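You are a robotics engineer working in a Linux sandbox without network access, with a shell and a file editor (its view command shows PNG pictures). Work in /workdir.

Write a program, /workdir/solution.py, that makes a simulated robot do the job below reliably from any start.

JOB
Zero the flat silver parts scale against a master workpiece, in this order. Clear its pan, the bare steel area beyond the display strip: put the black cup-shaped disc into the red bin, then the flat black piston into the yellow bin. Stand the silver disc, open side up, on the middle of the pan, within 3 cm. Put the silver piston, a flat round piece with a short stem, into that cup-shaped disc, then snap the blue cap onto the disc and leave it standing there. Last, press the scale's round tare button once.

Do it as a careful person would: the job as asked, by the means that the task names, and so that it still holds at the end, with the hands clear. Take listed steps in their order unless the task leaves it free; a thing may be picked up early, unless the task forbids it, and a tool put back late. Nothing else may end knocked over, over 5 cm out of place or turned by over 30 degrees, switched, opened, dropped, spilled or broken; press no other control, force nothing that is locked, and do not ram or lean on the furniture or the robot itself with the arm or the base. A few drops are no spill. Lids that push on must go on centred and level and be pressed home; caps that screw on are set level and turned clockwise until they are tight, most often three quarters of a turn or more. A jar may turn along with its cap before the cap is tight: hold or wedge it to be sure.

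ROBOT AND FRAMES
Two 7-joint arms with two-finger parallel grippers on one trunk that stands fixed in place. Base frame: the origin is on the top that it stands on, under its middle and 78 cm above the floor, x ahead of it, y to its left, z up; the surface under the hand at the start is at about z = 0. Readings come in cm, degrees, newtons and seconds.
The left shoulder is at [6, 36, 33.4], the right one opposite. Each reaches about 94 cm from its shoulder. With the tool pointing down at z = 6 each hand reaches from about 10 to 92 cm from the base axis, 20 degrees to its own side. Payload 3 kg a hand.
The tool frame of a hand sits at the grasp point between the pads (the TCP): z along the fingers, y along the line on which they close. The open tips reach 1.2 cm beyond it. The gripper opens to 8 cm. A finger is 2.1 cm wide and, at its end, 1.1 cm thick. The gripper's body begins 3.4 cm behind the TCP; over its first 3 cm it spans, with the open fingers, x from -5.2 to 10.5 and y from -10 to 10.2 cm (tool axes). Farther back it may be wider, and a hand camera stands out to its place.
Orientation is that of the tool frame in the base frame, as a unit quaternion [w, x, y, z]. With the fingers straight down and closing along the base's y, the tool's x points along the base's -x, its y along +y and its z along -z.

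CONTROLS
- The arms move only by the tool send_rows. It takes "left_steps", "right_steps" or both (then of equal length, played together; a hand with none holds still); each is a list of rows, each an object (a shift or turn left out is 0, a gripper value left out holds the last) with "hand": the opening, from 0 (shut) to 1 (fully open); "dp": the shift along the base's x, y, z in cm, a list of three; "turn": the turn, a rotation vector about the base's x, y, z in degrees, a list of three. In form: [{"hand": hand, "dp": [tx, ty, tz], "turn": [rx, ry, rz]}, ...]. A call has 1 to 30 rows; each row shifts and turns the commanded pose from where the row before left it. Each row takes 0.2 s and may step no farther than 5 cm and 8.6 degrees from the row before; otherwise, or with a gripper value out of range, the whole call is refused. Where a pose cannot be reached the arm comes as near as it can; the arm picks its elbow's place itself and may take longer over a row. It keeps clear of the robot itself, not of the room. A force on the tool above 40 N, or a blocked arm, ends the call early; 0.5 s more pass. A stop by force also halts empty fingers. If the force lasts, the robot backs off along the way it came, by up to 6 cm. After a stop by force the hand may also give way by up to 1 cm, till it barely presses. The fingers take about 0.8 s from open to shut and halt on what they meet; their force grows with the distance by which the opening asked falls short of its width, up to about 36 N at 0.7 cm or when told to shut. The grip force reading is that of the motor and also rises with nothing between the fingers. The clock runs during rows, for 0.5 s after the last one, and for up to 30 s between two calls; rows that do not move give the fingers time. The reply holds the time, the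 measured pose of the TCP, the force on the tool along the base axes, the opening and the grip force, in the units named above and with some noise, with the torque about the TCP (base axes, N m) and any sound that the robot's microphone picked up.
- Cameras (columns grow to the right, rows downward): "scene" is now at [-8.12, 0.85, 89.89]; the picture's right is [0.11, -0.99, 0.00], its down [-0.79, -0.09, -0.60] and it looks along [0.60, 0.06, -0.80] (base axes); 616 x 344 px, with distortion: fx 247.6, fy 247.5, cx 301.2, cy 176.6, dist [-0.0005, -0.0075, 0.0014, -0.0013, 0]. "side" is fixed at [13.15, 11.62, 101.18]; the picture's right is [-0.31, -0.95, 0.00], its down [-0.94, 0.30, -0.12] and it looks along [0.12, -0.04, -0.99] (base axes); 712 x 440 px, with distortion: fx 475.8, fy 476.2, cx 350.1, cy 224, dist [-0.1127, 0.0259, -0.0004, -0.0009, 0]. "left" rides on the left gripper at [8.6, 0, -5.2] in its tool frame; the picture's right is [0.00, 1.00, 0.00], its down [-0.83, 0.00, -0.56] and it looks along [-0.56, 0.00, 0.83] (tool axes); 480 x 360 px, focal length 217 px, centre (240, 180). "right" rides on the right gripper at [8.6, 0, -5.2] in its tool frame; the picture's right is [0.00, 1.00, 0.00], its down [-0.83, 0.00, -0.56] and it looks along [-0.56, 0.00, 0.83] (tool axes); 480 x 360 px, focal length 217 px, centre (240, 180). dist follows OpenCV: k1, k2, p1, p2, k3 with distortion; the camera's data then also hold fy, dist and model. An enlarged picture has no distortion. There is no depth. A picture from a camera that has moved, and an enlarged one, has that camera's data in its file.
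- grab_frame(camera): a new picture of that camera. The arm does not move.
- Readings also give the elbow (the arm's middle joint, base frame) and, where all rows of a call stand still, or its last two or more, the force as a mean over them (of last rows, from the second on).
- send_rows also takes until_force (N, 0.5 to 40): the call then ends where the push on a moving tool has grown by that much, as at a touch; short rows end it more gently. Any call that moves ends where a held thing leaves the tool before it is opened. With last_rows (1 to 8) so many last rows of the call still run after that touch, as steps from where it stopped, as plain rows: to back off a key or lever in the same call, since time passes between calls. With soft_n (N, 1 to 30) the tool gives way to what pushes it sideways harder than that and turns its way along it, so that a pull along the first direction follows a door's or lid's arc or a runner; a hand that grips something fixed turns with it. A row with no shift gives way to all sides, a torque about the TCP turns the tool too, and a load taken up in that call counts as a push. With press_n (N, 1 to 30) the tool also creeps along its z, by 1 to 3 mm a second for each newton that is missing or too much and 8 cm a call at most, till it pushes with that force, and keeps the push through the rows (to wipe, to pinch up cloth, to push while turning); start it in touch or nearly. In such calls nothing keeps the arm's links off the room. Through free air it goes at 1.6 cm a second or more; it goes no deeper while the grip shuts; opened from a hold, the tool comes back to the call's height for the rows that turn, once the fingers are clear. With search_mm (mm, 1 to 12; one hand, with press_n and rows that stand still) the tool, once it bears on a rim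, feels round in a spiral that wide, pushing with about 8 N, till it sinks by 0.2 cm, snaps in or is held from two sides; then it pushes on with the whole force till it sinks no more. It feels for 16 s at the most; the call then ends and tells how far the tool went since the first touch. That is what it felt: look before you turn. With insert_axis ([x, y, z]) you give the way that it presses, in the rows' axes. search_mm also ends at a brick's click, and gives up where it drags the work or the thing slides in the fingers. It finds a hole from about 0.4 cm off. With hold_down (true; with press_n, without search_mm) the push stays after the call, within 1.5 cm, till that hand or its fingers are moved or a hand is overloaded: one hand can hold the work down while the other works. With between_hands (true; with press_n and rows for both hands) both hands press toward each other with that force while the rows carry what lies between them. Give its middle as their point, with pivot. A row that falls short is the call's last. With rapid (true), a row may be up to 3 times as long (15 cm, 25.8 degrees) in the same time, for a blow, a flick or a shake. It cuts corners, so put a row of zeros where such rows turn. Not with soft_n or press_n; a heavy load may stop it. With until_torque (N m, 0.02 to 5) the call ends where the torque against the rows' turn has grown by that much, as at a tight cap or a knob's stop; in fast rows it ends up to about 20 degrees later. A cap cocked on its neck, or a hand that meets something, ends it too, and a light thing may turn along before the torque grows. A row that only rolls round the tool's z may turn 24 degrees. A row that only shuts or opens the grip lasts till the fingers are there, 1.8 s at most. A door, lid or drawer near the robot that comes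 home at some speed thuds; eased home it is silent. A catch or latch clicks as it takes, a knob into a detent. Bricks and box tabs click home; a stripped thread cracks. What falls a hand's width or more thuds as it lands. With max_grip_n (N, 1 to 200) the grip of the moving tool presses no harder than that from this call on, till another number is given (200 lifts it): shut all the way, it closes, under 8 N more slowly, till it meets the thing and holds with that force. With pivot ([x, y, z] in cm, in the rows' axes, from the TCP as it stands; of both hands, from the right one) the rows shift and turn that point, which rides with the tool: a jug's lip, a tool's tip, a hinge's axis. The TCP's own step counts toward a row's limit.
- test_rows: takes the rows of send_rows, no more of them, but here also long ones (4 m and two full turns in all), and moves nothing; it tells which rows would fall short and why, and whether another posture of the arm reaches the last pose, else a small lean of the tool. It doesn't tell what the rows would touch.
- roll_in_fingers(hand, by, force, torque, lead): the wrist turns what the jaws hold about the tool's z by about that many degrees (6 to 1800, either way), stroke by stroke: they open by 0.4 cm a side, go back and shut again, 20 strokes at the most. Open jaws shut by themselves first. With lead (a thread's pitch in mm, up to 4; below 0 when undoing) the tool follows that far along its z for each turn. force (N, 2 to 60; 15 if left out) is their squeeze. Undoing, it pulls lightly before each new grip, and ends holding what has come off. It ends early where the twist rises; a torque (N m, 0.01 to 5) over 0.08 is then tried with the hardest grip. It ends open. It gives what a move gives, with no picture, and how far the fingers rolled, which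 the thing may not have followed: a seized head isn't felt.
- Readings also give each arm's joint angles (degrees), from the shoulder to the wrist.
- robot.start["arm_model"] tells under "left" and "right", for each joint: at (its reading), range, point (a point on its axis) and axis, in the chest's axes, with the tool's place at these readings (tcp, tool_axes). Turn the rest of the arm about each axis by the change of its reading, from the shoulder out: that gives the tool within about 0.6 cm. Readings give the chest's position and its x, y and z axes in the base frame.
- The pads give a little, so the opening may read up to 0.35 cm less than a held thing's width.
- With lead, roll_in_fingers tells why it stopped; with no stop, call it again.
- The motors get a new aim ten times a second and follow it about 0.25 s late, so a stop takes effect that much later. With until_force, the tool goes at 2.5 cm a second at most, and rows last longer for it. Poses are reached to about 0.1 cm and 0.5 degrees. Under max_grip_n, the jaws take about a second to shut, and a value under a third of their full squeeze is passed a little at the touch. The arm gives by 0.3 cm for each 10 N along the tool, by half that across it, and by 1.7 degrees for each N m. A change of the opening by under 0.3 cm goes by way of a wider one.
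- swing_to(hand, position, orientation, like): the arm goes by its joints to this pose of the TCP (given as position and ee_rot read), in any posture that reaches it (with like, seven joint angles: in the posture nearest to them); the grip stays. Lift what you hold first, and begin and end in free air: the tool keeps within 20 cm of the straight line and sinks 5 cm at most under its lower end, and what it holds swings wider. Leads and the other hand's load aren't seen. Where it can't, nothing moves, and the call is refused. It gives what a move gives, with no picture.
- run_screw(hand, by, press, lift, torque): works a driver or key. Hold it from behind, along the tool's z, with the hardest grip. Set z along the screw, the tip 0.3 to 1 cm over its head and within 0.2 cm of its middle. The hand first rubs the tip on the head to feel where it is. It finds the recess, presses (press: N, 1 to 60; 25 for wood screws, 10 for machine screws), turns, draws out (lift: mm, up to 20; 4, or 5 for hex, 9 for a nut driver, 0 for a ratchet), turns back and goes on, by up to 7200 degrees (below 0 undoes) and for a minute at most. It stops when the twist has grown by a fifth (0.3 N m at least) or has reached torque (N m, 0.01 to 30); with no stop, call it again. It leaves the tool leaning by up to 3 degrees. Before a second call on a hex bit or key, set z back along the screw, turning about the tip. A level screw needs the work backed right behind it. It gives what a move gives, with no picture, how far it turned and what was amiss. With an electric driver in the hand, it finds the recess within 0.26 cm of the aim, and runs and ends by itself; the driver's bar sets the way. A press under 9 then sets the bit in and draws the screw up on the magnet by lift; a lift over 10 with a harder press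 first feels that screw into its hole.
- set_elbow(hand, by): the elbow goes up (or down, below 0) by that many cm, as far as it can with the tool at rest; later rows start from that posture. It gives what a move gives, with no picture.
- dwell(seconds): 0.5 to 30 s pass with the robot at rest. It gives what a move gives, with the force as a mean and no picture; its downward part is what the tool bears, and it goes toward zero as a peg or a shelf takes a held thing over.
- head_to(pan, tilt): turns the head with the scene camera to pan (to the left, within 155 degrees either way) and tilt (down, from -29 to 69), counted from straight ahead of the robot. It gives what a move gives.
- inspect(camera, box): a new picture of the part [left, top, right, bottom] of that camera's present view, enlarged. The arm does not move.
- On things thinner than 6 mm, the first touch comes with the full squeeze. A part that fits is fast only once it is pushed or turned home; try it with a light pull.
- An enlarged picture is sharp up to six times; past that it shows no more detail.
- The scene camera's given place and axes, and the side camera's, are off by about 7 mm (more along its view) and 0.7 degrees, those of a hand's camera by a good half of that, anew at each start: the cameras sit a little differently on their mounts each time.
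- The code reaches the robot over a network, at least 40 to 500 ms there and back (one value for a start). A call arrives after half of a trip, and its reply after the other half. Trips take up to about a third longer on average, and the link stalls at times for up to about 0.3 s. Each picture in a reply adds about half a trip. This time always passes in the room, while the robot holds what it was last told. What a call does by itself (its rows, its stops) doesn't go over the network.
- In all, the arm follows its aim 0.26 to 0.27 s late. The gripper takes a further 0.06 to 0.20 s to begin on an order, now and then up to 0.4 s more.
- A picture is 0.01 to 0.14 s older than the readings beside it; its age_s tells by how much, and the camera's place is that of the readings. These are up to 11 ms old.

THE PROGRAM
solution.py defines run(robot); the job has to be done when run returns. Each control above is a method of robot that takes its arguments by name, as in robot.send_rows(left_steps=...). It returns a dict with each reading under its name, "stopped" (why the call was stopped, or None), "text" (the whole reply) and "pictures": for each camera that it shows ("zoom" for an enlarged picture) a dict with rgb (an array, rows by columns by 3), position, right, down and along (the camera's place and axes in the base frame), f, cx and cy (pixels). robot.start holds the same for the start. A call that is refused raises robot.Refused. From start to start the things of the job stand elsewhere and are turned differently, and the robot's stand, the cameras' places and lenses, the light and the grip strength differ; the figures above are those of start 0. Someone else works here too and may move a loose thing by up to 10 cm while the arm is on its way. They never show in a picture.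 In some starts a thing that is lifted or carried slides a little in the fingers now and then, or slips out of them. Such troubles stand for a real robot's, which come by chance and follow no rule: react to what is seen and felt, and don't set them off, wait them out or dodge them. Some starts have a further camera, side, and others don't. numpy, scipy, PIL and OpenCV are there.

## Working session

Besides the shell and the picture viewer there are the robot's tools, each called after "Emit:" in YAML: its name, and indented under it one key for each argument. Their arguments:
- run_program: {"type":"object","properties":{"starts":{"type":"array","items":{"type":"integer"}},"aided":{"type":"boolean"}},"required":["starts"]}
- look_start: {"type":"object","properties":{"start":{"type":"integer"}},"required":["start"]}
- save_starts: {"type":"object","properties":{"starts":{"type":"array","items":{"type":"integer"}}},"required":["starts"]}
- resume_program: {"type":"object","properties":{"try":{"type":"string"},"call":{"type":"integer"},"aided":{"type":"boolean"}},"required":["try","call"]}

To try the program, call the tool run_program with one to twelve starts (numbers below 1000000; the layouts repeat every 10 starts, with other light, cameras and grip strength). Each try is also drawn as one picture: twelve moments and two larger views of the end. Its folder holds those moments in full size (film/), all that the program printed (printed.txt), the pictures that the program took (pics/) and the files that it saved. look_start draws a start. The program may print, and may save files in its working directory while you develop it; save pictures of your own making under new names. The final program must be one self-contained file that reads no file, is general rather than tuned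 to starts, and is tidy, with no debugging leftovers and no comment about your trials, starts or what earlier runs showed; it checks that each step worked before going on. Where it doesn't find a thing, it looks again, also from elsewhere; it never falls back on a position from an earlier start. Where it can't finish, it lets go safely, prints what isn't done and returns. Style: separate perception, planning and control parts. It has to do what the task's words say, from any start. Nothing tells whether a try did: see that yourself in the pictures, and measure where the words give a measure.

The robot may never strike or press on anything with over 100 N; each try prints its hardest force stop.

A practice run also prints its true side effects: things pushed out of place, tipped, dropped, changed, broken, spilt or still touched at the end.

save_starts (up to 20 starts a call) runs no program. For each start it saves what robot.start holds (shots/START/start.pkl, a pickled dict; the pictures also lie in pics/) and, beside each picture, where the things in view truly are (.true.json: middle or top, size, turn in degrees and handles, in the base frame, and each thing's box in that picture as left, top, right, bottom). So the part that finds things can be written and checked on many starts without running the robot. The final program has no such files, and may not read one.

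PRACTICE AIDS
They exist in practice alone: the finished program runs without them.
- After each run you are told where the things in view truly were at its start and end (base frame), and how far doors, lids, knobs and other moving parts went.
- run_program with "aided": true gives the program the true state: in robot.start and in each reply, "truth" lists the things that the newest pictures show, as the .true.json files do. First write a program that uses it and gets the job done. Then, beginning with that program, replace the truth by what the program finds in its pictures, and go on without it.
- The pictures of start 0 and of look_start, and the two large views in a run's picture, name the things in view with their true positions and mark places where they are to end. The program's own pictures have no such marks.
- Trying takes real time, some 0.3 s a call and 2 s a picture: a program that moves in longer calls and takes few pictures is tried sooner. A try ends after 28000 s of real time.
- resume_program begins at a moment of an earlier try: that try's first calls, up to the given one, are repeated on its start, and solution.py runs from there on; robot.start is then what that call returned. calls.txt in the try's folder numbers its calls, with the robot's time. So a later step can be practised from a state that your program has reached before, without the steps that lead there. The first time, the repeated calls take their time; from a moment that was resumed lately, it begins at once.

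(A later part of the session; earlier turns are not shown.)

```bash
cd /workdir && sed -n 130,320p src/d_ctrl.py
```

```text
        self.check_load()

    def grip(self, width):
        self.send([{"hand": float(np.clip(width / 8, 0, 1))}, {}], max_grip_n=GRIP_FORCE)

    def check_load(self):
        if self.load and (self.opening < 0.5 * self.load.width or "left the" in self.readings["text"]):
            name, self.load = self.load.name, None
            raise Setback(f"the {name} slipped out of the fingers")

    def held(self):
        """The foot and the axis of the load, in the base frame."""
        return self.point + self.axes @ self.load.foot, self.axes @ self.load.axis

    def view(self, picture, with_load=True):
        """A picture of the hand's camera as a view, in which the hand and its load are hidden."""
        margin = 0.35 if self.mount is None else 0.05
        hidden = [box_points(np.subtract(lower, margin), np.add(upper, margin), 9)
                  for lower, upper in (PALM, *finger_boxes(self.opening))]
        if self.load and with_load:
            hidden.append(self.load.foot + 1.08 * (self.load.points() - self.load.foot))
        return View(picture, np.zeros(6) if self.mount is None else self.mount,
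                    [self.point + points @ self.axes.T for points in hidden])

    def picture(self):
        return self.view(self.robot.grab_frame(camera=self.side)["pictures"][self.side])

    def enlarged(self, box):
        return self.view(self.robot.inspect(camera=self.side, box=[int(round(v)) for v in box])["pictures"]["zoom"])

    def close_up(self, points):
        """An enlarged picture that holds the points."""
        lens = self.robot.start["pictures"][self.side]
        size = np.array(lens["rgb"].shape[1::-1])
        axes = dict(zip(("right", "down", "along"), np.array(CAMERA_AXES) @ self.axes.T))
        pixels = self.view({**lens, **axes, "position": self.point + self.axes @ CAMERA_PLACE}).project(points)
        half = size / 2 * np.clip((np.ptp(pixels, axis=0) / size).max(), 1 / 6, 1)
        middle = np.clip((pixels.min(0) + pixels.max(0)) / 2, half, size - half)
        return self.enlarged([*(middle - half), *(middle + half)])

    def survey(self, in_detail):
        """The camera's whole view and, in detail, its four quarters enlarged."""
        whole = self.picture()
        height, width = whole.rgb.shape[:2]
        return [whole] + [self.enlarged([x * width, y * height, (x + 0.55) * width, (y + 0.55) * height])
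                          for x in (0, 0.45) for y in (0, 0.35) if in_detail]


class Job:
    """The steps of the job. One arm works at a time; the other is parked."""

    def __init__(self, robot):
        readings = dict(robot.start)
        self.arms = {side: Arm(robot, side, readings) for side in SHOULDERS}
        self.arm = self.arms["right"]
        self.world = World()
        self.tare_clicked = False

    def heard(self, sound):
        return any(sound in line for arm in self.arms.values() for line in arm.sounds)

    # ---- moving about ----

    def take_route(self, goal, lowest, onward):
        """Follow the first free route that the arm can reach all along; tells whether the hand got there."""
        arm = self.arm
        routes = plan_routes(arm.side, self.world, arm.opening, arm.load, arm.pose, goal, lowest)
        for route in itertools.islice(routes, 20):
            if arm.can_follow(route + sweep(goal, onward or goal)):
                return arm.follow([pose for k, pose in enumerate(route) if pose.point[2] < 24 or k % 2] + [goal])
        LOG("no way", arm.pose, goal)
        return False

    def reach(self, goal, lowest=TRAVEL_HEIGHT, onward=None):
        """Try for a pose by a free way, such that the arm can go on from there to the pose `onward`."""
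        arrived = self.take_route(goal, lowest, onward)
        if not arrived and self.arm.contorted:
            LOG("UNWIND")
            self.arm.unwind()
            arrived = self.take_route(goal, max(lowest, TRAVEL_HEIGHT), onward)
        if not arrived:
            self.world.unreached.append((self.arm.side, goal))
        return arrived

    def travel(self, goal, lowest=TRAVEL_HEIGHT, onward=None):
        if not self.reach(goal, lowest, onward):
            raise Setback(f"the {self.arm.side} hand did not get to its place")

    def park(self):
        self.travel(PARKED[self.arm.side], lowest=14)

    def use(self, side):
        """Go on with this arm."""
        if side != self.arm.side:
            self.park()
            self.arm = self.arms[side]

    def side_costs(self):
        """What it costs to go on with each arm."""
        return {side: 3.0 * (side != self.arm.side) for side in SHOULDERS}

    # ---- looking ----

    def sight(self, name, foot, view=None, slack=1.2):
        """Where the part stands, if a close picture shows it upright near this place."""
        shape = SHAPES[name]
        view = view or self.arm.close_up(shape.hull(foot, slack))
        view = view.behind(self.world.screens(foot, view.origin))
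        rough = self.arm.mount is None
        seen = fit_round(view, shape, foot, slack=slack, depth=1.5 if rough else 0.3)
        LOG("sight", name, foot.round(2), "->", seen.foot.round(2), round(seen.score, 2))
        if seen.score < shape.least_score or abs(seen.foot[2] - foot[2]) > (2.5 if rough else 0.8):
            return None
        return settled(view, shape, seen, foot[2])

    def spot(self, name, views, centre):
        """Pick the part out of a survey and confirm it in a close picture."""
        shape = SHAPES[name]
        for foot in self.world.candidates(views, name, shape, centre)[:3]:
            view = self.arm.close_up(shape.hull(foot, 1.2))
            foot = self.sight(name, foot, view)
            if foot is not None and has_its_colour(view, shape, foot) and not is_in_station(self.world, foot):
                self.world.parts[name] = np.r_[foot[:2], self.world.floor(foot)]
                return

    def go_round(self, point):
        """Bring the camera to two sides of a point in turn, as far as they can be reached."""
        arm = self.arm
        for turn in (25, -65):
            yaw = bearing(arm.side, point) + turn * OUTWARD[arm.side]
            pose = plan_look(arm.side, self.world, point, yaw, arm.opening, HOVER)
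            if pose is not None and self.reach(pose):
                yield pose

    def examine(self, name, place):
        """Look closely, from two sides, whether the part stands or lies near this place, and note it if so."""
        world, shape = self.world, SHAPES[name].tipped
        world.forget(name)
        views = [self.arm.close_up(shape.hull(place, 1.8)) for _ in self.go_round(place + UP)]
        if len(views) < 2:
            return
        feet = [self.sight(name, place, view, slack=1.5) for view in views]
        if all(foot is not None for foot in feet):
            world.parts[name] = np.mean(feet, axis=0)
            return
        seen = fit_any_way(views, shape, place, slack=1.5)
        LOG("any way", name, place.round(1), seen.foot.round(2), seen.axis.round(2), round(seen.score, 2))
        DUMP("any", name, [(view.picture, view.mount, view.hidden) for view in views], place, seen.foot, seen.axis, seen.score)  # LOG
        if seen.score > 0.3 and is_open_ground(world, seen.foot):
            world.parts[name] = seen.foot
            if seen.tilt > 8:
                world.tipped[name] = seen.axis

    def spot_tipped(self, name, views, centre):
        """Examine whatever in a survey might be the part lying some other way up."""
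        lumps = self.world.candidates(views, name, SHAPES[name].tipped, centre)
        for place in [place for place in lumps if is_open_ground(self.world, place)][:3]:
            if name not in self.world.parts:
                self.examine(name, place)

    def search(self, names=(), near=None):
        """Survey from one place after another until the fixtures and the named parts are found.
        A part that was lost `near` a place may have tipped."""
        world = self.world
        for name in names:
            world.forget(name)
        nearby = () if near is None else ((near[0], near[1], 24), (near[0] + 8, near[1] - 6, 30))
        for vantage in nearby + VANTAGES:
            pose = plan_survey(self.arm.side, world, vantage)
            if pose is None or not self.reach(pose, lowest=20):
                continue
            views, centre = self.arm.survey(in_detail=not set(names) <= set(world.parts)), pose.point[:2]
            world.note_fixtures(views, centre)
            for spot, name in itertools.product((self.spot, self.spot_tipped) if nearby else (self.spot,), names):
                if world.scale and name not in world.parts:
                    spot(name, views, centre)
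            LOG("survey", vantage, world.scale, world.pallet, world.bins, {k: v.round(1).tolist() for k, v in world.parts.items()})
            missing = [name for name in names if name not in world.parts] + world.missing()
            if not missing:
                return
        raise Setback(f"cannot find the {', '.join(missing)}")

    def watch_fixtures(self):
        """Check in passing that the bins and the scale stand where they stood; tells whether one had to be sought."""
        world, view = self.world, self.arm.picture()
        if any(np.linalg.norm(view.origin - place) < 3 for place in world.misleading):
            return False
        before = world.fixtures()
        for colour in world.follow_bins(view):
            del world.bins[colour]
        if world.follow_scale(view):
```

```bash
cd /workdir && sed -n 320,490p src/d_ctrl.py
```

```text
        if world.follow_scale(view):
            world.scale = None
        gone = world.missing()
        if gone:
            LOG("gone", gone)
            self.search(near=before[gone[0]].middle)
            if all(flat_distance(before[name].middle, world.fixtures()[name].middle) < 1.5 for name in gone):
                world.misleading.append(view.origin)
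        return bool(gone)

    def look_from_above(self, point, distance=HOVER + 2):
        pose = plan_look(self.arm.side, self.world, point, self.arm.pose.yaw, self.arm.opening, distance)
        if pose is None:
            raise Setback("there is no free place to look from")
        self.travel(pose)

    def locate(self, name, near):
        """Find a part again: first where it should be, then wherever it is."""
        foot = None if name in self.world.tipped else self.world.parts.get(name)
        if foot is not None:
            self.look_from_above(foot + SHAPES[name].height * UP)
            foot = self.sight(name, foot, slack=1.5)
        if foot is None:
            self.search([name], near)
        else:
            self.world.parts[name] = foot

    def calibrate(self):
        """Measure the mount error of the arm's camera by looking at one part from several sides."""
        arm, world, looks = self.arm, self.world, []
        arm.grip(6)
        name, poses = plan_camera_check(arm.side, world, arm.opening, arm.targets_tried)
        shape, foot, yaws = SHAPES[name], world.parts[name], []
        arm.targets_tried.append(name)
        for pose in filter(self.reach, poses):
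            view = arm.close_up(shape.hull(foot, 1.5))
            seen = fit_round(view.behind(world.screens(foot, view.origin)), shape, foot, slack=2.4, depth=1.8)
            if seen.score < shape.least_score:
                self.search([name], near=foot)
                raise Setback(f"the {name} was not where it had been seen")
            looks.append((view.picture, (seen.foot + shape.face[1] * UP - view.origin) @ view.axes))
            yaws.append(pose.yaw)
        if len(looks) < 5 or np.ptp(yaws) < 80:
            raise Setback("there is too little room to check the camera")
        mount, misfits = fit_mount(looks, foot[2] + shape.face[1])
        LOG("calibrated", name, arm.side, mount[:3].round(2), np.degrees(mount[3:]).round(2), (10 * misfits).round(2))
        if np.sort(misfits)[-2] > 0.07:
            raise Setback("the looks for checking the camera do not agree")
        arm.mount = mount

    # ---- handling ----

    def take(self, name, spots, tilt=0):
        """Grasp a part in a way that suits the spots where it is to go. One that has to stand is first set upright."""
        world = self.world
        for _ in range(ATTEMPTS):
            if name not in world.parts:
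                self.search([name], near=self.arm.point)
            if name in world.tipped:
                self.pick_up_tipped(name)
                if SHAPES[name].colour == "black":
                    return
                self.put_aside(tilt=0)
                self.examine(name, world.parts[name])
                continue
            expected, grasp = world.parts[name], plan_grasp(world, name, spots(), tilt, self.side_costs())
            LOG("plan", name, grasp and (grasp.side, grasp.pose, grasp.opening))
            if grasp is None:
                self.search([name], near=expected)
                raise Setback(f"there is no room to grasp the {name}")
            self.use(grasp.side)
            if self.arm.mount is None:
                self.calibrate()
            self.arm.grip(grasp.opening)
            if not self.reach(grasp.pose.backed(HOVER), onward=grasp.pose) or self.watch_fixtures():
                continue
            foot = self.sight(name, expected)
            if foot is None:
                self.search([name], near=expected)
                if flat_distance(world.parts[name], expected) < 1 and name not in world.tipped:
                    self.examine(name, expected)
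                continue
            world.parts[name], grasp = foot, grasp.shifted(foot - expected)
            if grasp.is_free(world, foot):
                self.pick_up(name, grasp)
                return
        raise Setback(f"could not get at the {name}")

    def pick_up(self, name, grasp):
        """From above a standing part: go down, take a last look, and shut the fingers on it."""
        arm, shape, expected = self.arm, SHAPES[name], self.world.parts[name]
        self.approach(grasp, shape.height + FINGER_TIP + 0.6 - shape.grip_height, step=0.5)
        foot = self.sight(name, expected, slack=0.5)
        if foot is None:
            self.back_off(grasp, f"the {name} was no longer under the fingers")
        self.close_on(grasp.shifted(foot - expected))
        arm.load = replace(grasp.load, foot=(foot - arm.point) @ arm.axes * [1, 0, 1], axis=UP @ arm.axes)
        self.world.forget(name)

    def pick_up_tipped(self, name):
        """Take a tipped part across its waist."""
        grasp = plan_pickup(self.world, name, self.side_costs())
        LOG("plan tipped", name, grasp and (grasp.side, grasp.pose, round(grasp.load.upright_pitch)))
        self.world.forget(name)
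        if grasp is None:
            raise Setback(f"there is no room to pick up the tipped {name}")
        self.use(grasp.side)
        self.arm.grip(grasp.opening)
        self.travel(grasp.pose.backed(HOVER), onward=grasp.pose)
        self.close_on(grasp)
        self.arm.load = grasp.load

    def approach(self, grasp, short, step):
        """Go in along the tool to `short` before the grasp, minding what the hand meets."""
        goal = grasp.pose.backed(short)
        if self.arm.ease([goal], 4, step) and self.arm.point[2] > goal.point[2] + 0.2:
            self.world.unreached.append((grasp.side, goal))
            self.back_off(grasp, f"the hand met something on its way to the {grasp.load.name}")

    def close_on(self, grasp):
        """Go in to the grasp, shut the fingers, and check that they hold something of the right width."""
        self.approach(grasp, 0, step=0.25)
        self.arm.grip(0)
        LOG("gripped", grasp.load.name, self.arm.opening, (self.arm.point - grasp.pose.point).round(2))
        if abs(self.arm.opening - grasp.load.width + 0.1) > 0.35:
            self.arm.grip(grasp.opening)
            self.back_off(grasp, f"the fingers did not get hold of the {grasp.load.name}")

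    def back_off(self, grasp, reason):
        self.arm.move(grasp.pose.backed(HOVER))
        raise Setback(reason)

    def measure_load(self, also=np.zeros((0, 3))):
        """See how the part sits in the fingers, in a picture that also holds these points; gives the picture."""
        arm, name = self.arm, self.arm.load.name
        shape, (foot, axis) = SHAPES[name], arm.held()
        picture = arm.close_up(np.vstack([shape.hull(foot, 0.5), shape.hull(foot - MOST_SLIDE * axis), also])).picture
        view = arm.view(picture, with_load=False)
        seen = fit_round(view, shape, foot, axis, slack=1.4, depth=1.2, tilts=[arm.axes[:, 1]])
        DUMP("load", name, picture, arm.mount, arm.point, arm.axes, arm.opening, foot, axis)  # LOG
        LOG("load", name, ((seen.foot - foot) @ arm.axes).round(2), round(seen.tilt, 1), round(seen.score, 2))
        if seen.score < shape.least_score - 0.07:
            raise Setback(f"cannot see how the {name} sits in the fingers")
        arm.load = replace(arm.load, foot=(seen.foot - arm.point) @ arm.axes, axis=seen.axis @ arm.axes)
        return picture

    def carry(self, spots, above=MOST_SLIDE + 0.3, tilt=0):
        """Bring the load to a height over the best of the spots; gives the pose in which it would rest there."""
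        arm = self.arm
        for _ in range(ATTEMPTS):
            _, pose = plan_release(arm.side, self.world, arm.load, spots, arm.pose.yaw, tilt)
            if pose is None:
                break
            if self.reach(pose.shifted(above * UP), min(arm.point[2], pose.point[2]) + 0.7, pose):
                return pose
        raise Setback(f"there is no room to put the {arm.load.name} down")

    def let_go(self):
        arm = self.arm
        arm.load = None
        arm.grip(arm.opening + 1.0)
        arm.move(arm.pose.backed(3))

    def set_down(self, pose):
        """Lower the load until it rests on something, a little below the pose at most, and let go."""
        arm = self.arm
        if not arm.feel(pose.point + 0.8 * UP - arm.point, 3, step=0.3):
            arm.feel(-1.1 * UP, 3)
        LOG("set down", (arm.point - pose.point).round(2), pose)
        name, foot = arm.load.name, arm.held()[0]
        if arm.point[2] > pose.point[2] + MOST_SLIDE + 0.2:
```

Emit:
run_program:
  starts: [143,144,145,146,147,148,149,150,151,152,153,154]

```text
start 143: the program ran to its end; ended at 304 s after 179 calls; force stops 0; side effects: none; picture: runs/061_start143/film.png
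truly, at the start (base frame, cm): disc middle [25.1, 2.6, 2.9], turned -81.0 degrees; rejects bin middle [26.4, 27.0, 2.5], turned -171.0 degrees; piston middle [23.5, 10.1, 2.6], turned 99.0 degrees; pistons bin middle [40.6, -28.5, 2.5], turned 78.0 degrees; disc middle [17.5, 17.0, 1.3], turned 0.0 degrees; parts scale pan top [20.8, 6.1, 1.8], turned -90.0 degrees; piston middle [36.9, 4.2, 0.8], turned -70.0 degrees; parts scale tare button middle [12.8, 0.9, 1.9], slid to -0.0 (shut 0.0, open 0.2); disc middle [46.4, 16.1, 16.1], turned 0.0 degrees; pallet plate middle [49.5, 9.8, 13.0], turned 0.0 degrees; emergency stop middle [39.0, 44.9, 8.1], slid to 0.0 (shut 0.0, open 0.8); conveyor stop button middle [33.2, 44.9, 6.0], slid to -0.0 (shut 0.0, open 0.4); conveyor start button middle [33.2, 48.8, 6.0], slid to -0.0 (shut 0.0, open 0.4); belt speed dial middle [34.1, 53.5, 6.4], turned to 0.0 degrees (shut -45.0, open 45.0); main switch middle [39.6, 60.3, 6.4], turned to 90.0 degrees (shut 0.0, open 90.0); destination switch middle [34.3, 60.3, 6.4], turned to -45.0 degrees (shut -45.0, open 45.0)
truly, at the end (base frame, cm): disc middle [27.2, 26.7, 1.4], turned -60.0 degrees; rejects bin middle [26.4, 27.0, 2.5], turned -171.0 degrees; piston middle [40.8, -28.6, 1.1], turned 50.0 degrees; pistons bin middle [40.6, -28.5, 2.5], turned 77.0 degrees; disc middle [21.0, 6.1, 3.1], turned -7.0 degrees; parts scale pan top [20.8, 6.1, 1.8], turned -90.0 degrees; piston middle [20.9, 6.1, 3.1], turned -67.0 degrees; parts scale tare button middle [12.8, 0.9, 1.9], slid to -0.0 (shut 0.0, open 0.2); pallet gate middle [37.1, 70.0, 13.5], slid to 0.0 (shut 0.0, open 2.4); destination switch middle [34.3, 60.3, 6.4], turned to -45.0 degrees (shut -45.0, open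 45.0); belt speed dial middle [34.1, 53.5, 6.4], turned to 0.0 degrees (shut -45.0, open 45.0); main switch middle [39.6, 60.3, 6.4], turned to 90.0 degrees (shut 0.0, open 90.0); emergency stop middle [39.0, 44.9, 8.1], slid to 0.0 (shut 0.0, open 0.8); conveyor start button middle [33.2, 48.8, 6.0], slid to -0.0 (shut 0.0, open 0.4); conveyor stop button middle [33.2, 44.9, 6.0], slid to -0.0 (shut 0.0, open 0.4); press lever middle [33.5, 95.5, 32.0], turned to -0.0 degrees (shut 0.0, open 90.0)
truly, parts that move: parts scale tare button slides from 0 (shut) to 2 (open) mm: -0 at the start, -0 to -0 on the way, -0 at the end; emergency stop slides from 0 (shut) to 8 (open) mm: 0 at the start, 0 to 0 on the way, 0 at the end; conveyor stop button slides from 0 (shut) to 4 (open) mm: -0 at the start, -0 to -0 on the way, -0 at the end; conveyor start button slides from 0 (shut) to 4 (open) mm: -0 at the start, -0 to -0 on the way, -0 at the end; belt speed dial turns from -45 (shut) to 45 (open) degrees: 0 at the start, 0 to 0 on the way, 0 at the end; main switch turns from 0 (shut) to 90 (open) degrees: 90 at the start, 90 to 90 on the way, 90 at the end; destination switch turns from -45 (shut) to 45 (open) degrees: -45 at the start, -45 to -45 on the way, -45 at the end; pallet gate slides from 0 (shut) to 24 (open) mm: 0 at the start, 0 to 0 on the way, 0 at the end
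Done.

start 144: the program ran to its end; ended at 348 s after 182 calls; force stops 0; side effects: none; picture: runs/061_start144/film.png
truly, at the start (base frame, cm): disc middle [21.8, 0.5, 2.9], turned -160.0 degrees; rejects bin middle [32.3, 23.0, 2.5], turned -165.0 degrees; piston middle [18.1, 7.2, 2.6], turned 32.0 degrees; pistons bin middle [38.4, -29.0, 2.5], turned -23.0 degrees; disc middle [16.5, 18.2, 1.3], turned -55.0 degrees; parts scale pan top [23.3, 5.5, 1.8], turned -90.0 degrees; piston middle [35.9, 7.1, 0.8], turned -166.0 degrees; parts scale tare button middle [15.3, 0.3, 1.9], slid to -0.0 (shut 0.0, open 0.2); pallet plate middle [49.5, 4.8, 13.0], turned 0.0 degrees; disc middle [46.4, 11.1, 16.1], turned 0.0 degrees; emergency stop middle [39.0, 39.9, 8.1], slid to 0.0 (shut 0.0, open 0.8); cap middle [32.0, -6.6, 0.4], turned 0.0 degrees; conveyor stop button middle [33.2, 39.9, 6.0], slid to -0.0 (shut 0.0, open 0.4); conveyor start button middle [33.2, 43.8, 6.0], slid to -0.0 (shut 0.0, open 0.4); main switch middle [39.6, 55.3, 6.4], turned to 90.0 degrees (shut 0.0, open 90.0); belt speed dial middle [34.1, 48.5, 6.4], turned to 0.0 degrees (shut -45.0, open 45.0)
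truly, at the end (base frame, cm): disc middle [32.6, 22.9, 1.4], turned -149.0 degrees; rejects bin middle [32.3, 23.0, 2.5], turned -165.0 degrees; piston middle [38.4, -29.0, 1.1], turned 10.0 degrees; pistons bin middle [38.4, -29.0, 2.5], turned -23.0 degrees; disc middle [23.3, 5.4, 3.1], turned -60.0 degrees; parts scale pan top [23.3, 5.5, 1.8], turned -90.0 degrees; piston middle [23.3, 5.4, 3.1], turned -154.0 degrees; parts scale tare button middle [15.3, 0.3, 1.9], slid to -0.0 (shut 0.0, open 0.2); pallet gate middle [37.1, 65.0, 13.5], slid to 0.0 (shut 0.0, open 2.4); destination switch middle [34.3, 55.3, 6.4], turned to -45.0 degrees (shut -45.0, open 45.0); main switch middle [39.6, 55.3, 6.4], turned to 90.0 degrees (shut 0.0, open 90.0); belt speed dial middle [34.1, 48.5, 6.4], turned to 0.0 degrees (shut -45.0, open 45.0); emergency stop middle [39.0, 39.9, 8.1], slid to 0.0 (shut 0.0, open 0.8); conveyor start button middle [33.2, 43.8, 6.0], slid to -0.0 (shut 0.0, open 0.4); conveyor stop button middle [33.2, 39.9, 6.0], slid to -0.0 (shut 0.0, open 0.4); measure button middle [23.6, 76.0, 2.7], slid to -0.0 (shut 0.0, open 0.4)
truly, parts that move: parts scale tare button slides from 0 (shut) to 2 (open) mm: -0 at the start, -0 to -0 on the way, -0 at the end; emergency stop slides from 0 (shut) to 8 (open) mm: 0 at the start, 0 to 0 on the way, 0 at the end; conveyor stop button slides from 0 (shut) to 4 (open) mm: -0 at the start, -0 to -0 on the way, -0 at the end; conveyor start button slides from 0 (shut) to 4 (open) mm: -0 at the start, -0 to -0 on the way, -0 at the end; main switch turns from 0 (shut) to 90 (open) degrees: 90 at the start, 90 to 90 on the way, 90 at the end; belt speed dial turns from -45 (shut) to 45 (open) degrees: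 0 at the start, 0 to 0 on the way, 0 at the end; pallet gate slides from 0 (shut) to 24 (open) mm: 0 at the start, 0 to 0 on the way, 0 at the end; destination switch turns from -45 (shut) to 45 (open) degrees: -45 at the start, -45 to -45 on the way, -45 at the end
Done.

start 145: the program ran to its end; ended at 421 s after 232 calls; force stops 0; side effects: none; picture: runs/061_start145/film.png
truly, at the start (base frame, cm): disc middle [31.8, -8.2, 2.9], turned 38.0 degrees; rejects bin middle [29.0, 24.2, 2.5], turned -152.0 degrees; piston middle [26.2, 0.4, 2.6], turned -75.0 degrees; pistons bin middle [37.3, -34.8, 2.5], turned -7.0 degrees; disc middle [13.9, 10.1, 1.3], turned 53.0 degrees; parts scale pan top [28.3, -2.8, 1.8], turned -90.0 degrees; piston middle [39.3, 8.5, 0.8], turned 19.0 degrees; parts scale tare button middle [20.3, -8.0, 1.9], slid to -0.0 (shut 0.0, open 0.2); disc middle [51.4, 11.1, 16.1], turned 0.0 degrees; pallet plate middle [54.5, 4.8, 13.0], turned 0.0 degrees; emergency stop middle [44.0, 39.9, 8.1], slid to 0.0 (shut 0.0, open 0.8); conveyor stop button middle [38.2, 39.9, 6.0], slid to -0.0 (shut 0.0, open 0.4); conveyor start button middle [38.2, 43.8, 6.0], slid to -0.0 (shut 0.0, open 0.4); belt speed dial middle [39.1, 48.5, 6.4], turned to 0.0 degrees (shut -45.0, open 45.0); main switch middle [44.6, 55.3, 6.4], turned to 90.0 degrees (shut 0.0, open 90.0); cap middle [37.0, -14.9, 0.4], turned 0.0 degrees
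truly, at the end (base frame, cm): disc middle [29.4, 24.2, 1.4], turned 108.0 degrees; rejects bin middle [29.0, 24.2, 2.5], turned -152.0 degrees; piston middle [39.5, -35.2, 1.1], turned -90.0 degrees; pistons bin middle [37.3, -34.8, 2.5], turned -7.0 degrees; disc middle [27.8, -3.1, 3.1], turned 50.0 degrees; parts scale pan top [28.3, -2.8, 1.8], turned -90.0 degrees; piston middle [27.9, -3.1, 3.1], turned 21.0 degrees; parts scale tare button middle [20.3, -8.0, 1.9], slid to -0.0 (shut 0.0, open 0.2); pallet gate middle [42.1, 65.0, 13.5], slid to 0.0 (shut 0.0, open 2.4); press lever middle [38.5, 90.5, 32.0], turned to -0.0 degrees (shut 0.0, open 90.0); destination switch middle [39.3, 55.3, 6.4], turned to -45.0 degrees (shut -45.0, open 45.0); belt speed dial middle [39.1, 48.5, 6.4], turned to 0.0 degrees (shut -45.0, open 45.0); main switch middle [44.6, 55.3, 6.4], turned to 90.0 degrees (shut 0.0, open 90.0); conveyor start button middle [38.2, 43.8, 6.0], slid to -0.0 (shut 0.0, open 0.4); emergency stop middle [44.0, 39.9, 8.1], slid to 0.0 (shut 0.0, open 0.8); conveyor stop button middle [38.2, 39.9, 6.0], slid to -0.0 (shut 0.0, open 0.4)
truly, parts that move: parts scale tare button slides from 0 (shut) to 2 (open) mm: -0 at the start, -0 to -0 on the way, -0 at the end; emergency stop slides from 0 (shut) to 8 (open) mm: 0 at the start, 0 to 0 on the way, 0 at the end; conveyor stop button slides from 0 (shut) to 4 (open) mm: -0 at the start, -0 to -0 on the way, -0 at the end; conveyor start button slides from 0 (shut) to 4 (open) mm: -0 at the start, -0 to -0 on the way, -0 at the end; belt speed dial turns from -45 (shut) to 45 (open) degrees: 0 at the start, 0 to 0 on the way, 0 at the end; main switch turns from 0 (shut) to 90 (open) degrees: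 90 at the start, 90 to 90 on the way, 90 at the end; pallet gate slides from 0 (shut) to 24 (open) mm: 0 at the start, 0 to 0 on the way, 0 at the end; destination switch turns from -45 (shut) to 45 (open) degrees: -45 at the start, -45 to -45 on the way, -45 at the end
Done.

start 146: the program ran to its end; ended at 364 s after 197 calls; force stops 0; side effects: none; picture: runs/061_start146/film.png
truly, at the start (base frame, cm): disc middle [26.9, 1.2, 2.9], turned -35.0 degrees; rejects bin middle [38.2, 29.2, 2.5], turned -23.0 degrees; piston middle [35.4, 6.0, 2.6], turned 106.0 degrees; pistons bin middle [41.5, -18.4, 2.5], turned 107.0 degrees; disc middle [19.7, 17.7, 1.3], turned -88.0 degrees; parts scale pan top [31.8, 6.1, 1.8], turned -90.0 degrees; piston middle [40.5, 10.0, 0.8], turned 0.0 degrees; parts scale tare button middle [23.8, 0.9, 1.9], slid to -0.0 (shut 0.0, open 0.2); pallet plate middle [49.5, 9.8, 13.0], turned 0.0 degrees; emergency stop middle [39.0, 44.9, 8.1], slid to 0.0 (shut 0.0, open 0.8); disc middle [46.4, 16.1, 16.1], turned 0.0 degrees; conveyor stop button middle [33.2, 44.9, 6.0], slid to -0.0 (shut 0.0, open 0.4); conveyor start button middle [33.2, 48.8, 6.0], slid to -0.0 (shut 0.0, open 0.4); belt speed dial middle [34.1, 53.5, 6.4], turned to 0.0 degrees (shut -45.0, open 45.0); main switch middle [39.6, 60.3, 6.4], turned to 90.0 degrees (shut 0.0, open 90.0); destination switch middle [34.3, 60.3, 6.4], turned to -45.0 degrees (shut -45.0, open 45.0)
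truly, at the end (base frame, cm): disc middle [38.0, 28.8, 1.4], turned -49.0 degrees; rejects bin middle [38.2, 29.2, 2.5], turned -23.0 degrees; piston middle [42.0, -18.8, 1.1], turned 107.0 degrees; pistons bin middle [41.5, -18.4, 2.5], turned 107.0 degrees; disc middle [32.0, 6.4, 3.1], turned -79.0 degrees; parts scale pan top [31.8, 6.1, 1.8], turned -90.0 degrees; piston middle [32.0, 6.4, 3.1], turned 11.0 degrees; parts scale tare button middle [23.8, 0.9, 1.9], slid to -0.0 (shut 0.0, open 0.2); pallet gate middle [37.1, 70.0, 13.5], slid to 0.0 (shut 0.0, open 2.4); destination switch middle [34.3, 60.3, 6.4], turned to -45.0 degrees (shut -45.0, open 45.0); belt speed dial middle [34.1, 53.5, 6.4], turned to 0.0 degrees (shut -45.0, open 45.0); main switch middle [39.6, 60.3, 6.4], turned to 90.0 degrees (shut 0.0, open 90.0); emergency stop middle [39.0, 44.9, 8.1], slid to 0.0 (shut 0.0, open 0.8); conveyor start button middle [33.2, 48.8, 6.0], slid to -0.0 (shut 0.0, open 0.4); conveyor stop button middle [33.2, 44.9, 6.0], slid to -0.0 (shut 0.0, open 0.4)
truly, parts that move: parts scale tare button slides from 0 (shut) to 2 (open) mm: -0 at the start, -0 to -0 on the way, -0 at the end; emergency stop slides from 0 (shut) to 8 (open) mm: 0 at the start, 0 to 0 on the way, 0 at the end; conveyor stop button slides from 0 (shut) to 4 (open) mm: -0 at the start, -0 to -0 on the way, -0 at the end; conveyor start button slides from 0 (shut) to 4 (open) mm: -0 at the start, -0 to -0 on the way, -0 at the end; belt speed dial turns from -45 (shut) to 45 (open) degrees: 0 at the start, 0 to 0 on the way, 0 at the end; main switch turns from 0 (shut) to 90 (open) degrees: 90 at the start, 90 to 90 on the way, 90 at the end; destination switch turns from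 -45 (shut) to 45 (open) degrees: -45 at the start, -45 to -45 on the way, -45 at the end; pallet gate slides from 0 (shut) to 24 (open) mm: 0 at the start, 0 to 0 on the way, 0 at the end
Setback: the black disc was not where it had been seen.
Done.

start 147: the program ran to its end; ended at 297 s after 183 calls; force stops 0; side effects: none; picture: runs/061_start147/film.png
truly, at the start (base frame, cm): disc middle [40.8, 1.3, 2.9], turned -11.0 degrees; rejects bin middle [38.3, 28.0, 2.5], turned 21.0 degrees; piston middle [37.0, 6.8, 2.6], turned -168.0 degrees; pistons bin middle [47.9, -24.4, 2.5], turned 166.0 degrees; disc middle [34.9, 14.4, 1.3], turned 76.0 degrees; parts scale pan top [36.7, 1.1, 1.8], turned -90.0 degrees; piston middle [47.3, 9.6, 0.8], turned 2.0 degrees; parts scale tare button middle [28.7, -4.1, 1.9], slid to -0.0 (shut 0.0, open 0.2); disc middle [56.4, 11.1, 16.1], turned 0.0 degrees; pallet plate middle [59.5, 4.8, 13.0], turned 0.0 degrees; emergency stop middle [49.0, 39.9, 8.1], slid to 0.0 (shut 0.0, open 0.8); cap middle [45.4, -11.0, 0.4], turned 0.0 degrees; conveyor stop button middle [43.2, 39.9, 6.0], slid to -0.0 (shut 0.0, open 0.4); conveyor start button middle [43.2, 43.8, 6.0], slid to -0.0 (shut 0.0, open 0.4); belt speed dial middle [44.1, 48.5, 6.4], turned to 0.0 degrees (shut -45.0, open 45.0); parts scale middle [34.9, 1.1, 0.9], turned -90.0 degrees
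truly, at the end (base frame, cm): disc middle [38.5, 27.9, 1.4], turned -1.0 degrees; rejects bin middle [38.3, 28.0, 2.5], turned 21.0 degrees; piston middle [47.9, -23.8, 1.1], turned -173.0 degrees; pistons bin middle [47.9, -24.4, 2.5], turned 166.0 degrees; disc middle [36.7, 0.6, 3.1], turned 70.0 degrees; parts scale pan top [36.7, 1.1, 1.8], turned -90.0 degrees; piston middle [36.7, 0.6, 3.1], turned 10.0 degrees; parts scale tare button middle [28.7, -4.1, 1.9], slid to -0.0 (shut 0.0, open 0.2); pallet gate middle [47.1, 65.0, 13.5], slid to 0.0 (shut 0.0, open 2.4); destination switch middle [44.3, 55.3, 6.4], turned to -45.0 degrees (shut -45.0, open 45.0); belt speed dial middle [44.1, 48.5, 6.4], turned to 0.0 degrees (shut -45.0, open 45.0); main switch middle [49.6, 55.3, 6.4], turned to 90.0 degrees (shut 0.0, open 90.0); conveyor start button middle [43.2, 43.8, 6.0], slid to -0.0 (shut 0.0, open 0.4); emergency stop middle [49.0, 39.9, 8.1], slid to 0.0 (shut 0.0, open 0.8); conveyor stop button middle [43.2, 39.9, 6.0], slid to -0.0 (shut 0.0, open 0.4); disc tray middle [26.5, 55.0, 0.8], turned 0.0 degrees
truly, parts that move: parts scale tare button slides from 0 (shut) to 2 (open) mm: -0 at the start, -0 to -0 on the way, -0 at the end; emergency stop slides from 0 (shut) to 8 (open) mm: 0 at the start, 0 to 0 on the way, 0 at the end; conveyor stop button slides from 0 (shut) to 4 (open) mm: -0 at the start, -0 to -0 on the way, -0 at the end; conveyor start button slides from 0 (shut) to 4 (open) mm: -0 at the start, -0 to -0 on the way, -0 at the end; belt speed dial turns from -45 (shut) to 45 (open) degrees: 0 at the start, 0 to 0 on the way, 0 at the end; pallet gate slides from 0 (shut) to 24 (open) mm: 0 at the start, 0 to 0 on the way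, 0 at the end; destination switch turns from -45 (shut) to 45 (open) degrees: -45 at the start, -45 to -45 on the way, -45 at the end; main switch turns from 0 (shut) to 90 (open) degrees: 90 at the start, 90 to 90 on the way, 90 at the end
Done.

start 148: the program ran to its end; ended at 398 s after 233 calls; force stops 0; side effects: none; picture: runs/061_start148/film.png
truly, at the start (base frame, cm): disc middle [22.1, -13.1, 2.9], turned 97.0 degrees; rejects bin middle [23.7, 18.7, 2.5], turned -157.0 degrees; piston middle [23.3, -4.4, 2.6], turned 0.0 degrees; pistons bin middle [27.2, -35.9, 2.5], turned -140.0 degrees; disc middle [14.9, 6.4, 1.3], turned 97.0 degrees; parts scale pan top [23.3, -7.9, 1.8], turned -90.0 degrees; piston middle [39.8, 0.6, 0.8], turned 28.0 degrees; parts scale tare button middle [15.3, -13.1, 1.9], slid to -0.0 (shut 0.0, open 0.2); pallet plate middle [49.5, 4.8, 13.0], turned 0.0 degrees; disc middle [46.4, 11.1, 16.1], turned 0.0 degrees; cap middle [32.0, -20.0, 0.4], turned 0.0 degrees; emergency stop middle [39.0, 39.9, 8.1], slid to 0.0 (shut 0.0, open 0.8)
truly, at the end (base frame, cm): disc middle [23.6, 18.7, 1.4], turned 128.0 degrees; rejects bin middle [23.7, 18.7, 2.5], turned -157.0 degrees; piston middle [28.7, -34.2, 1.1], turned -10.0 degrees; pistons bin middle [27.2, -35.9, 2.5], turned -140.0 degrees; disc middle [23.6, -7.9, 3.1], turned 89.0 degrees; parts scale pan top [23.3, -7.9, 1.8], turned -90.0 degrees; piston middle [23.5, -7.9, 3.1], turned 28.0 degrees; parts scale tare button middle [15.3, -13.1, 1.9], slid to -0.0 (shut 0.0, open 0.2); pallet gate middle [37.1, 65.0, 13.5], slid to 0.0 (shut 0.0, open 2.4); press lever middle [33.5, 90.5, 32.0], turned to -0.0 degrees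 (shut 0.0, open 90.0); destination switch middle [34.3, 55.3, 6.4], turned to -45.0 degrees (shut -45.0, open 45.0); main switch middle [39.6, 55.3, 6.4], turned to 90.0 degrees (shut 0.0, open 90.0); belt speed dial middle [34.1, 48.5, 6.4], turned to 0.0 degrees (shut -45.0, open 45.0); emergency stop middle [39.0, 39.9, 8.1], slid to 0.0 (shut 0.0, open 0.8); conveyor start button middle [33.2, 43.8, 6.0], slid to -0.0 (shut 0.0, open 0.4); conveyor stop button middle [33.2, 39.9, 6.0], slid to -0.0 (shut 0.0, open 0.4)
truly, parts that move: parts scale tare button slides from 0 (shut) to 2 (open) mm: -0 at the start, -0 to -0 on the way, -0 at the end; emergency stop slides from 0 (shut) to 8 (open) mm: 0 at the start, 0 to 0 on the way, 0 at the end; pallet gate slides from 0 (shut) to 24 (open) mm: 0 at the start, 0 to 0 on the way, 0 at the end; press lever turns from 0 (shut) to 90 (open) degrees: -0 at the start, -0 to -0 on the way, -0 at the end; destination switch turns from -45 (shut) to 45 (open) degrees: -45 at the start, -45 to -45 on the way, -45 at the end; main switch turns from 0 (shut) to 90 (open) degrees: 90 at the start, 90 to 90 on the way, 90 at the end; belt speed dial turns from -45 (shut) to 45 (open) degrees: 0 at the start, 0 to 0 on the way, 0 at the end; conveyor start button slides from 0 (shut) to 4 (open) mm: -0 at the start, -0 to -0 on the way, -0 at the end
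Done.

start 149: the program ran to its end; ended at 399 s after 213 calls; force stops 0; side effects: none; picture: runs/061_start149/film.png
truly, at the start (base frame, cm): disc middle [30.7, -10.6, 2.9], turned 72.0 degrees; rejects bin middle [32.4, 23.5, 2.5], turned 101.0 degrees; piston middle [29.7, -3.0, 2.6], turned 47.0 degrees; pistons bin middle [37.8, -38.9, 2.5], turned -180.0 degrees; disc middle [29.2, 9.7, 1.3], turned -141.0 degrees; parts scale pan top [28.3, -7.9, 1.8], turned -90.0 degrees; piston middle [44.6, 0.3, 0.8], turned -21.0 degrees; parts scale tare button middle [20.3, -13.1, 1.9], slid to -0.0 (shut 0.0, open 0.2); disc middle [51.4, 6.1, 16.1], turned 0.0 degrees; pallet plate middle [54.5, -0.2, 13.0], turned 0.0 degrees; emergency stop middle [44.0, 34.9, 8.1], slid to 0.0 (shut 0.0, open 0.8); conveyor stop button middle [38.2, 34.9, 6.0], slid to -0.0 (shut 0.0, open 0.4); cap middle [37.0, -19.9, 0.4], turned 0.0 degrees; conveyor start button middle [38.2, 38.8, 6.0], slid to -0.0 (shut 0.0, open 0.4); belt speed dial middle [39.1, 43.5, 6.4], turned to 0.0 degrees (shut -45.0, open 45.0); main switch middle [44.6, 50.3, 6.4], turned to 90.0 degrees (shut 0.0, open 90.0)
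truly, at the end (base frame, cm): disc middle [32.0, 23.2, 1.4], turned 51.0 degrees; rejects bin middle [32.4, 23.5, 2.5], turned 101.0 degrees; piston middle [41.2, -39.1, 1.1], turned -3.0 degrees; pistons bin middle [37.8, -38.9, 2.5], turned -180.0 degrees; disc middle [28.5, -7.1, 3.1], turned -149.0 degrees; parts scale pan top [28.3, -7.9, 1.8], turned -90.0 degrees; piston middle [28.5, -7.1, 3.1], turned -59.0 degrees; parts scale tare button middle [20.3, -13.1, 1.9], slid to -0.0 (shut 0.0, open 0.2); pallet gate middle [42.1, 60.0, 13.5], slid to 0.0 (shut 0.0, open 2.4); destination switch middle [39.3, 50.3, 6.4], turned to -45.0 degrees (shut -45.0, open 45.0); main switch middle [44.6, 50.3, 6.4], turned to 90.0 degrees (shut 0.0, open 90.0); belt speed dial middle [39.1, 43.5, 6.4], turned to 0.0 degrees (shut -45.0, open 45.0); conveyor start button middle [38.2, 38.8, 6.0], slid to -0.0 (shut 0.0, open 0.4); emergency stop middle [44.0, 34.9, 8.1], slid to 0.0 (shut 0.0, open 0.8); measure button middle [28.6, 71.0, 2.7], slid to -0.0 (shut 0.0, open 0.4); conveyor stop button middle [38.2, 34.9, 6.0], slid to -0.0 (shut 0.0, open 0.4)
truly, parts that move: parts scale tare button slides from 0 (shut) to 2 (open) mm: -0 at the start, -0 to -0 on the way, -0 at the end; emergency stop slides from 0 (shut) to 8 (open) mm: 0 at the start, 0 to 0 on the way, 0 at the end; conveyor stop button slides from 0 (shut) to 4 (open) mm: -0 at the start, -0 to -0 on the way, -0 at the end; conveyor start button slides from 0 (shut) to 4 (open) mm: -0 at the start, -0 to -0 on the way, -0 at the end; belt speed dial turns from -45 (shut) to 45 (open) degrees: 0 at the start, 0 to 0 on the way, 0 at the end; main switch turns from 0 (shut) to 90 (open) degrees: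 90 at the start, 90 to 90 on the way, 90 at the end; pallet gate slides from 0 (shut) to 24 (open) mm: 0 at the start, 0 to 0 on the way, 0 at the end; destination switch turns from -45 (shut) to 45 (open) degrees: -45 at the start, -45 to -45 on the way, -45 at the end
Done.

start 150: the program ran to its end; ended at 300 s after 178 calls; force stops 0; side effects: none; picture: runs/061_start150/film.png
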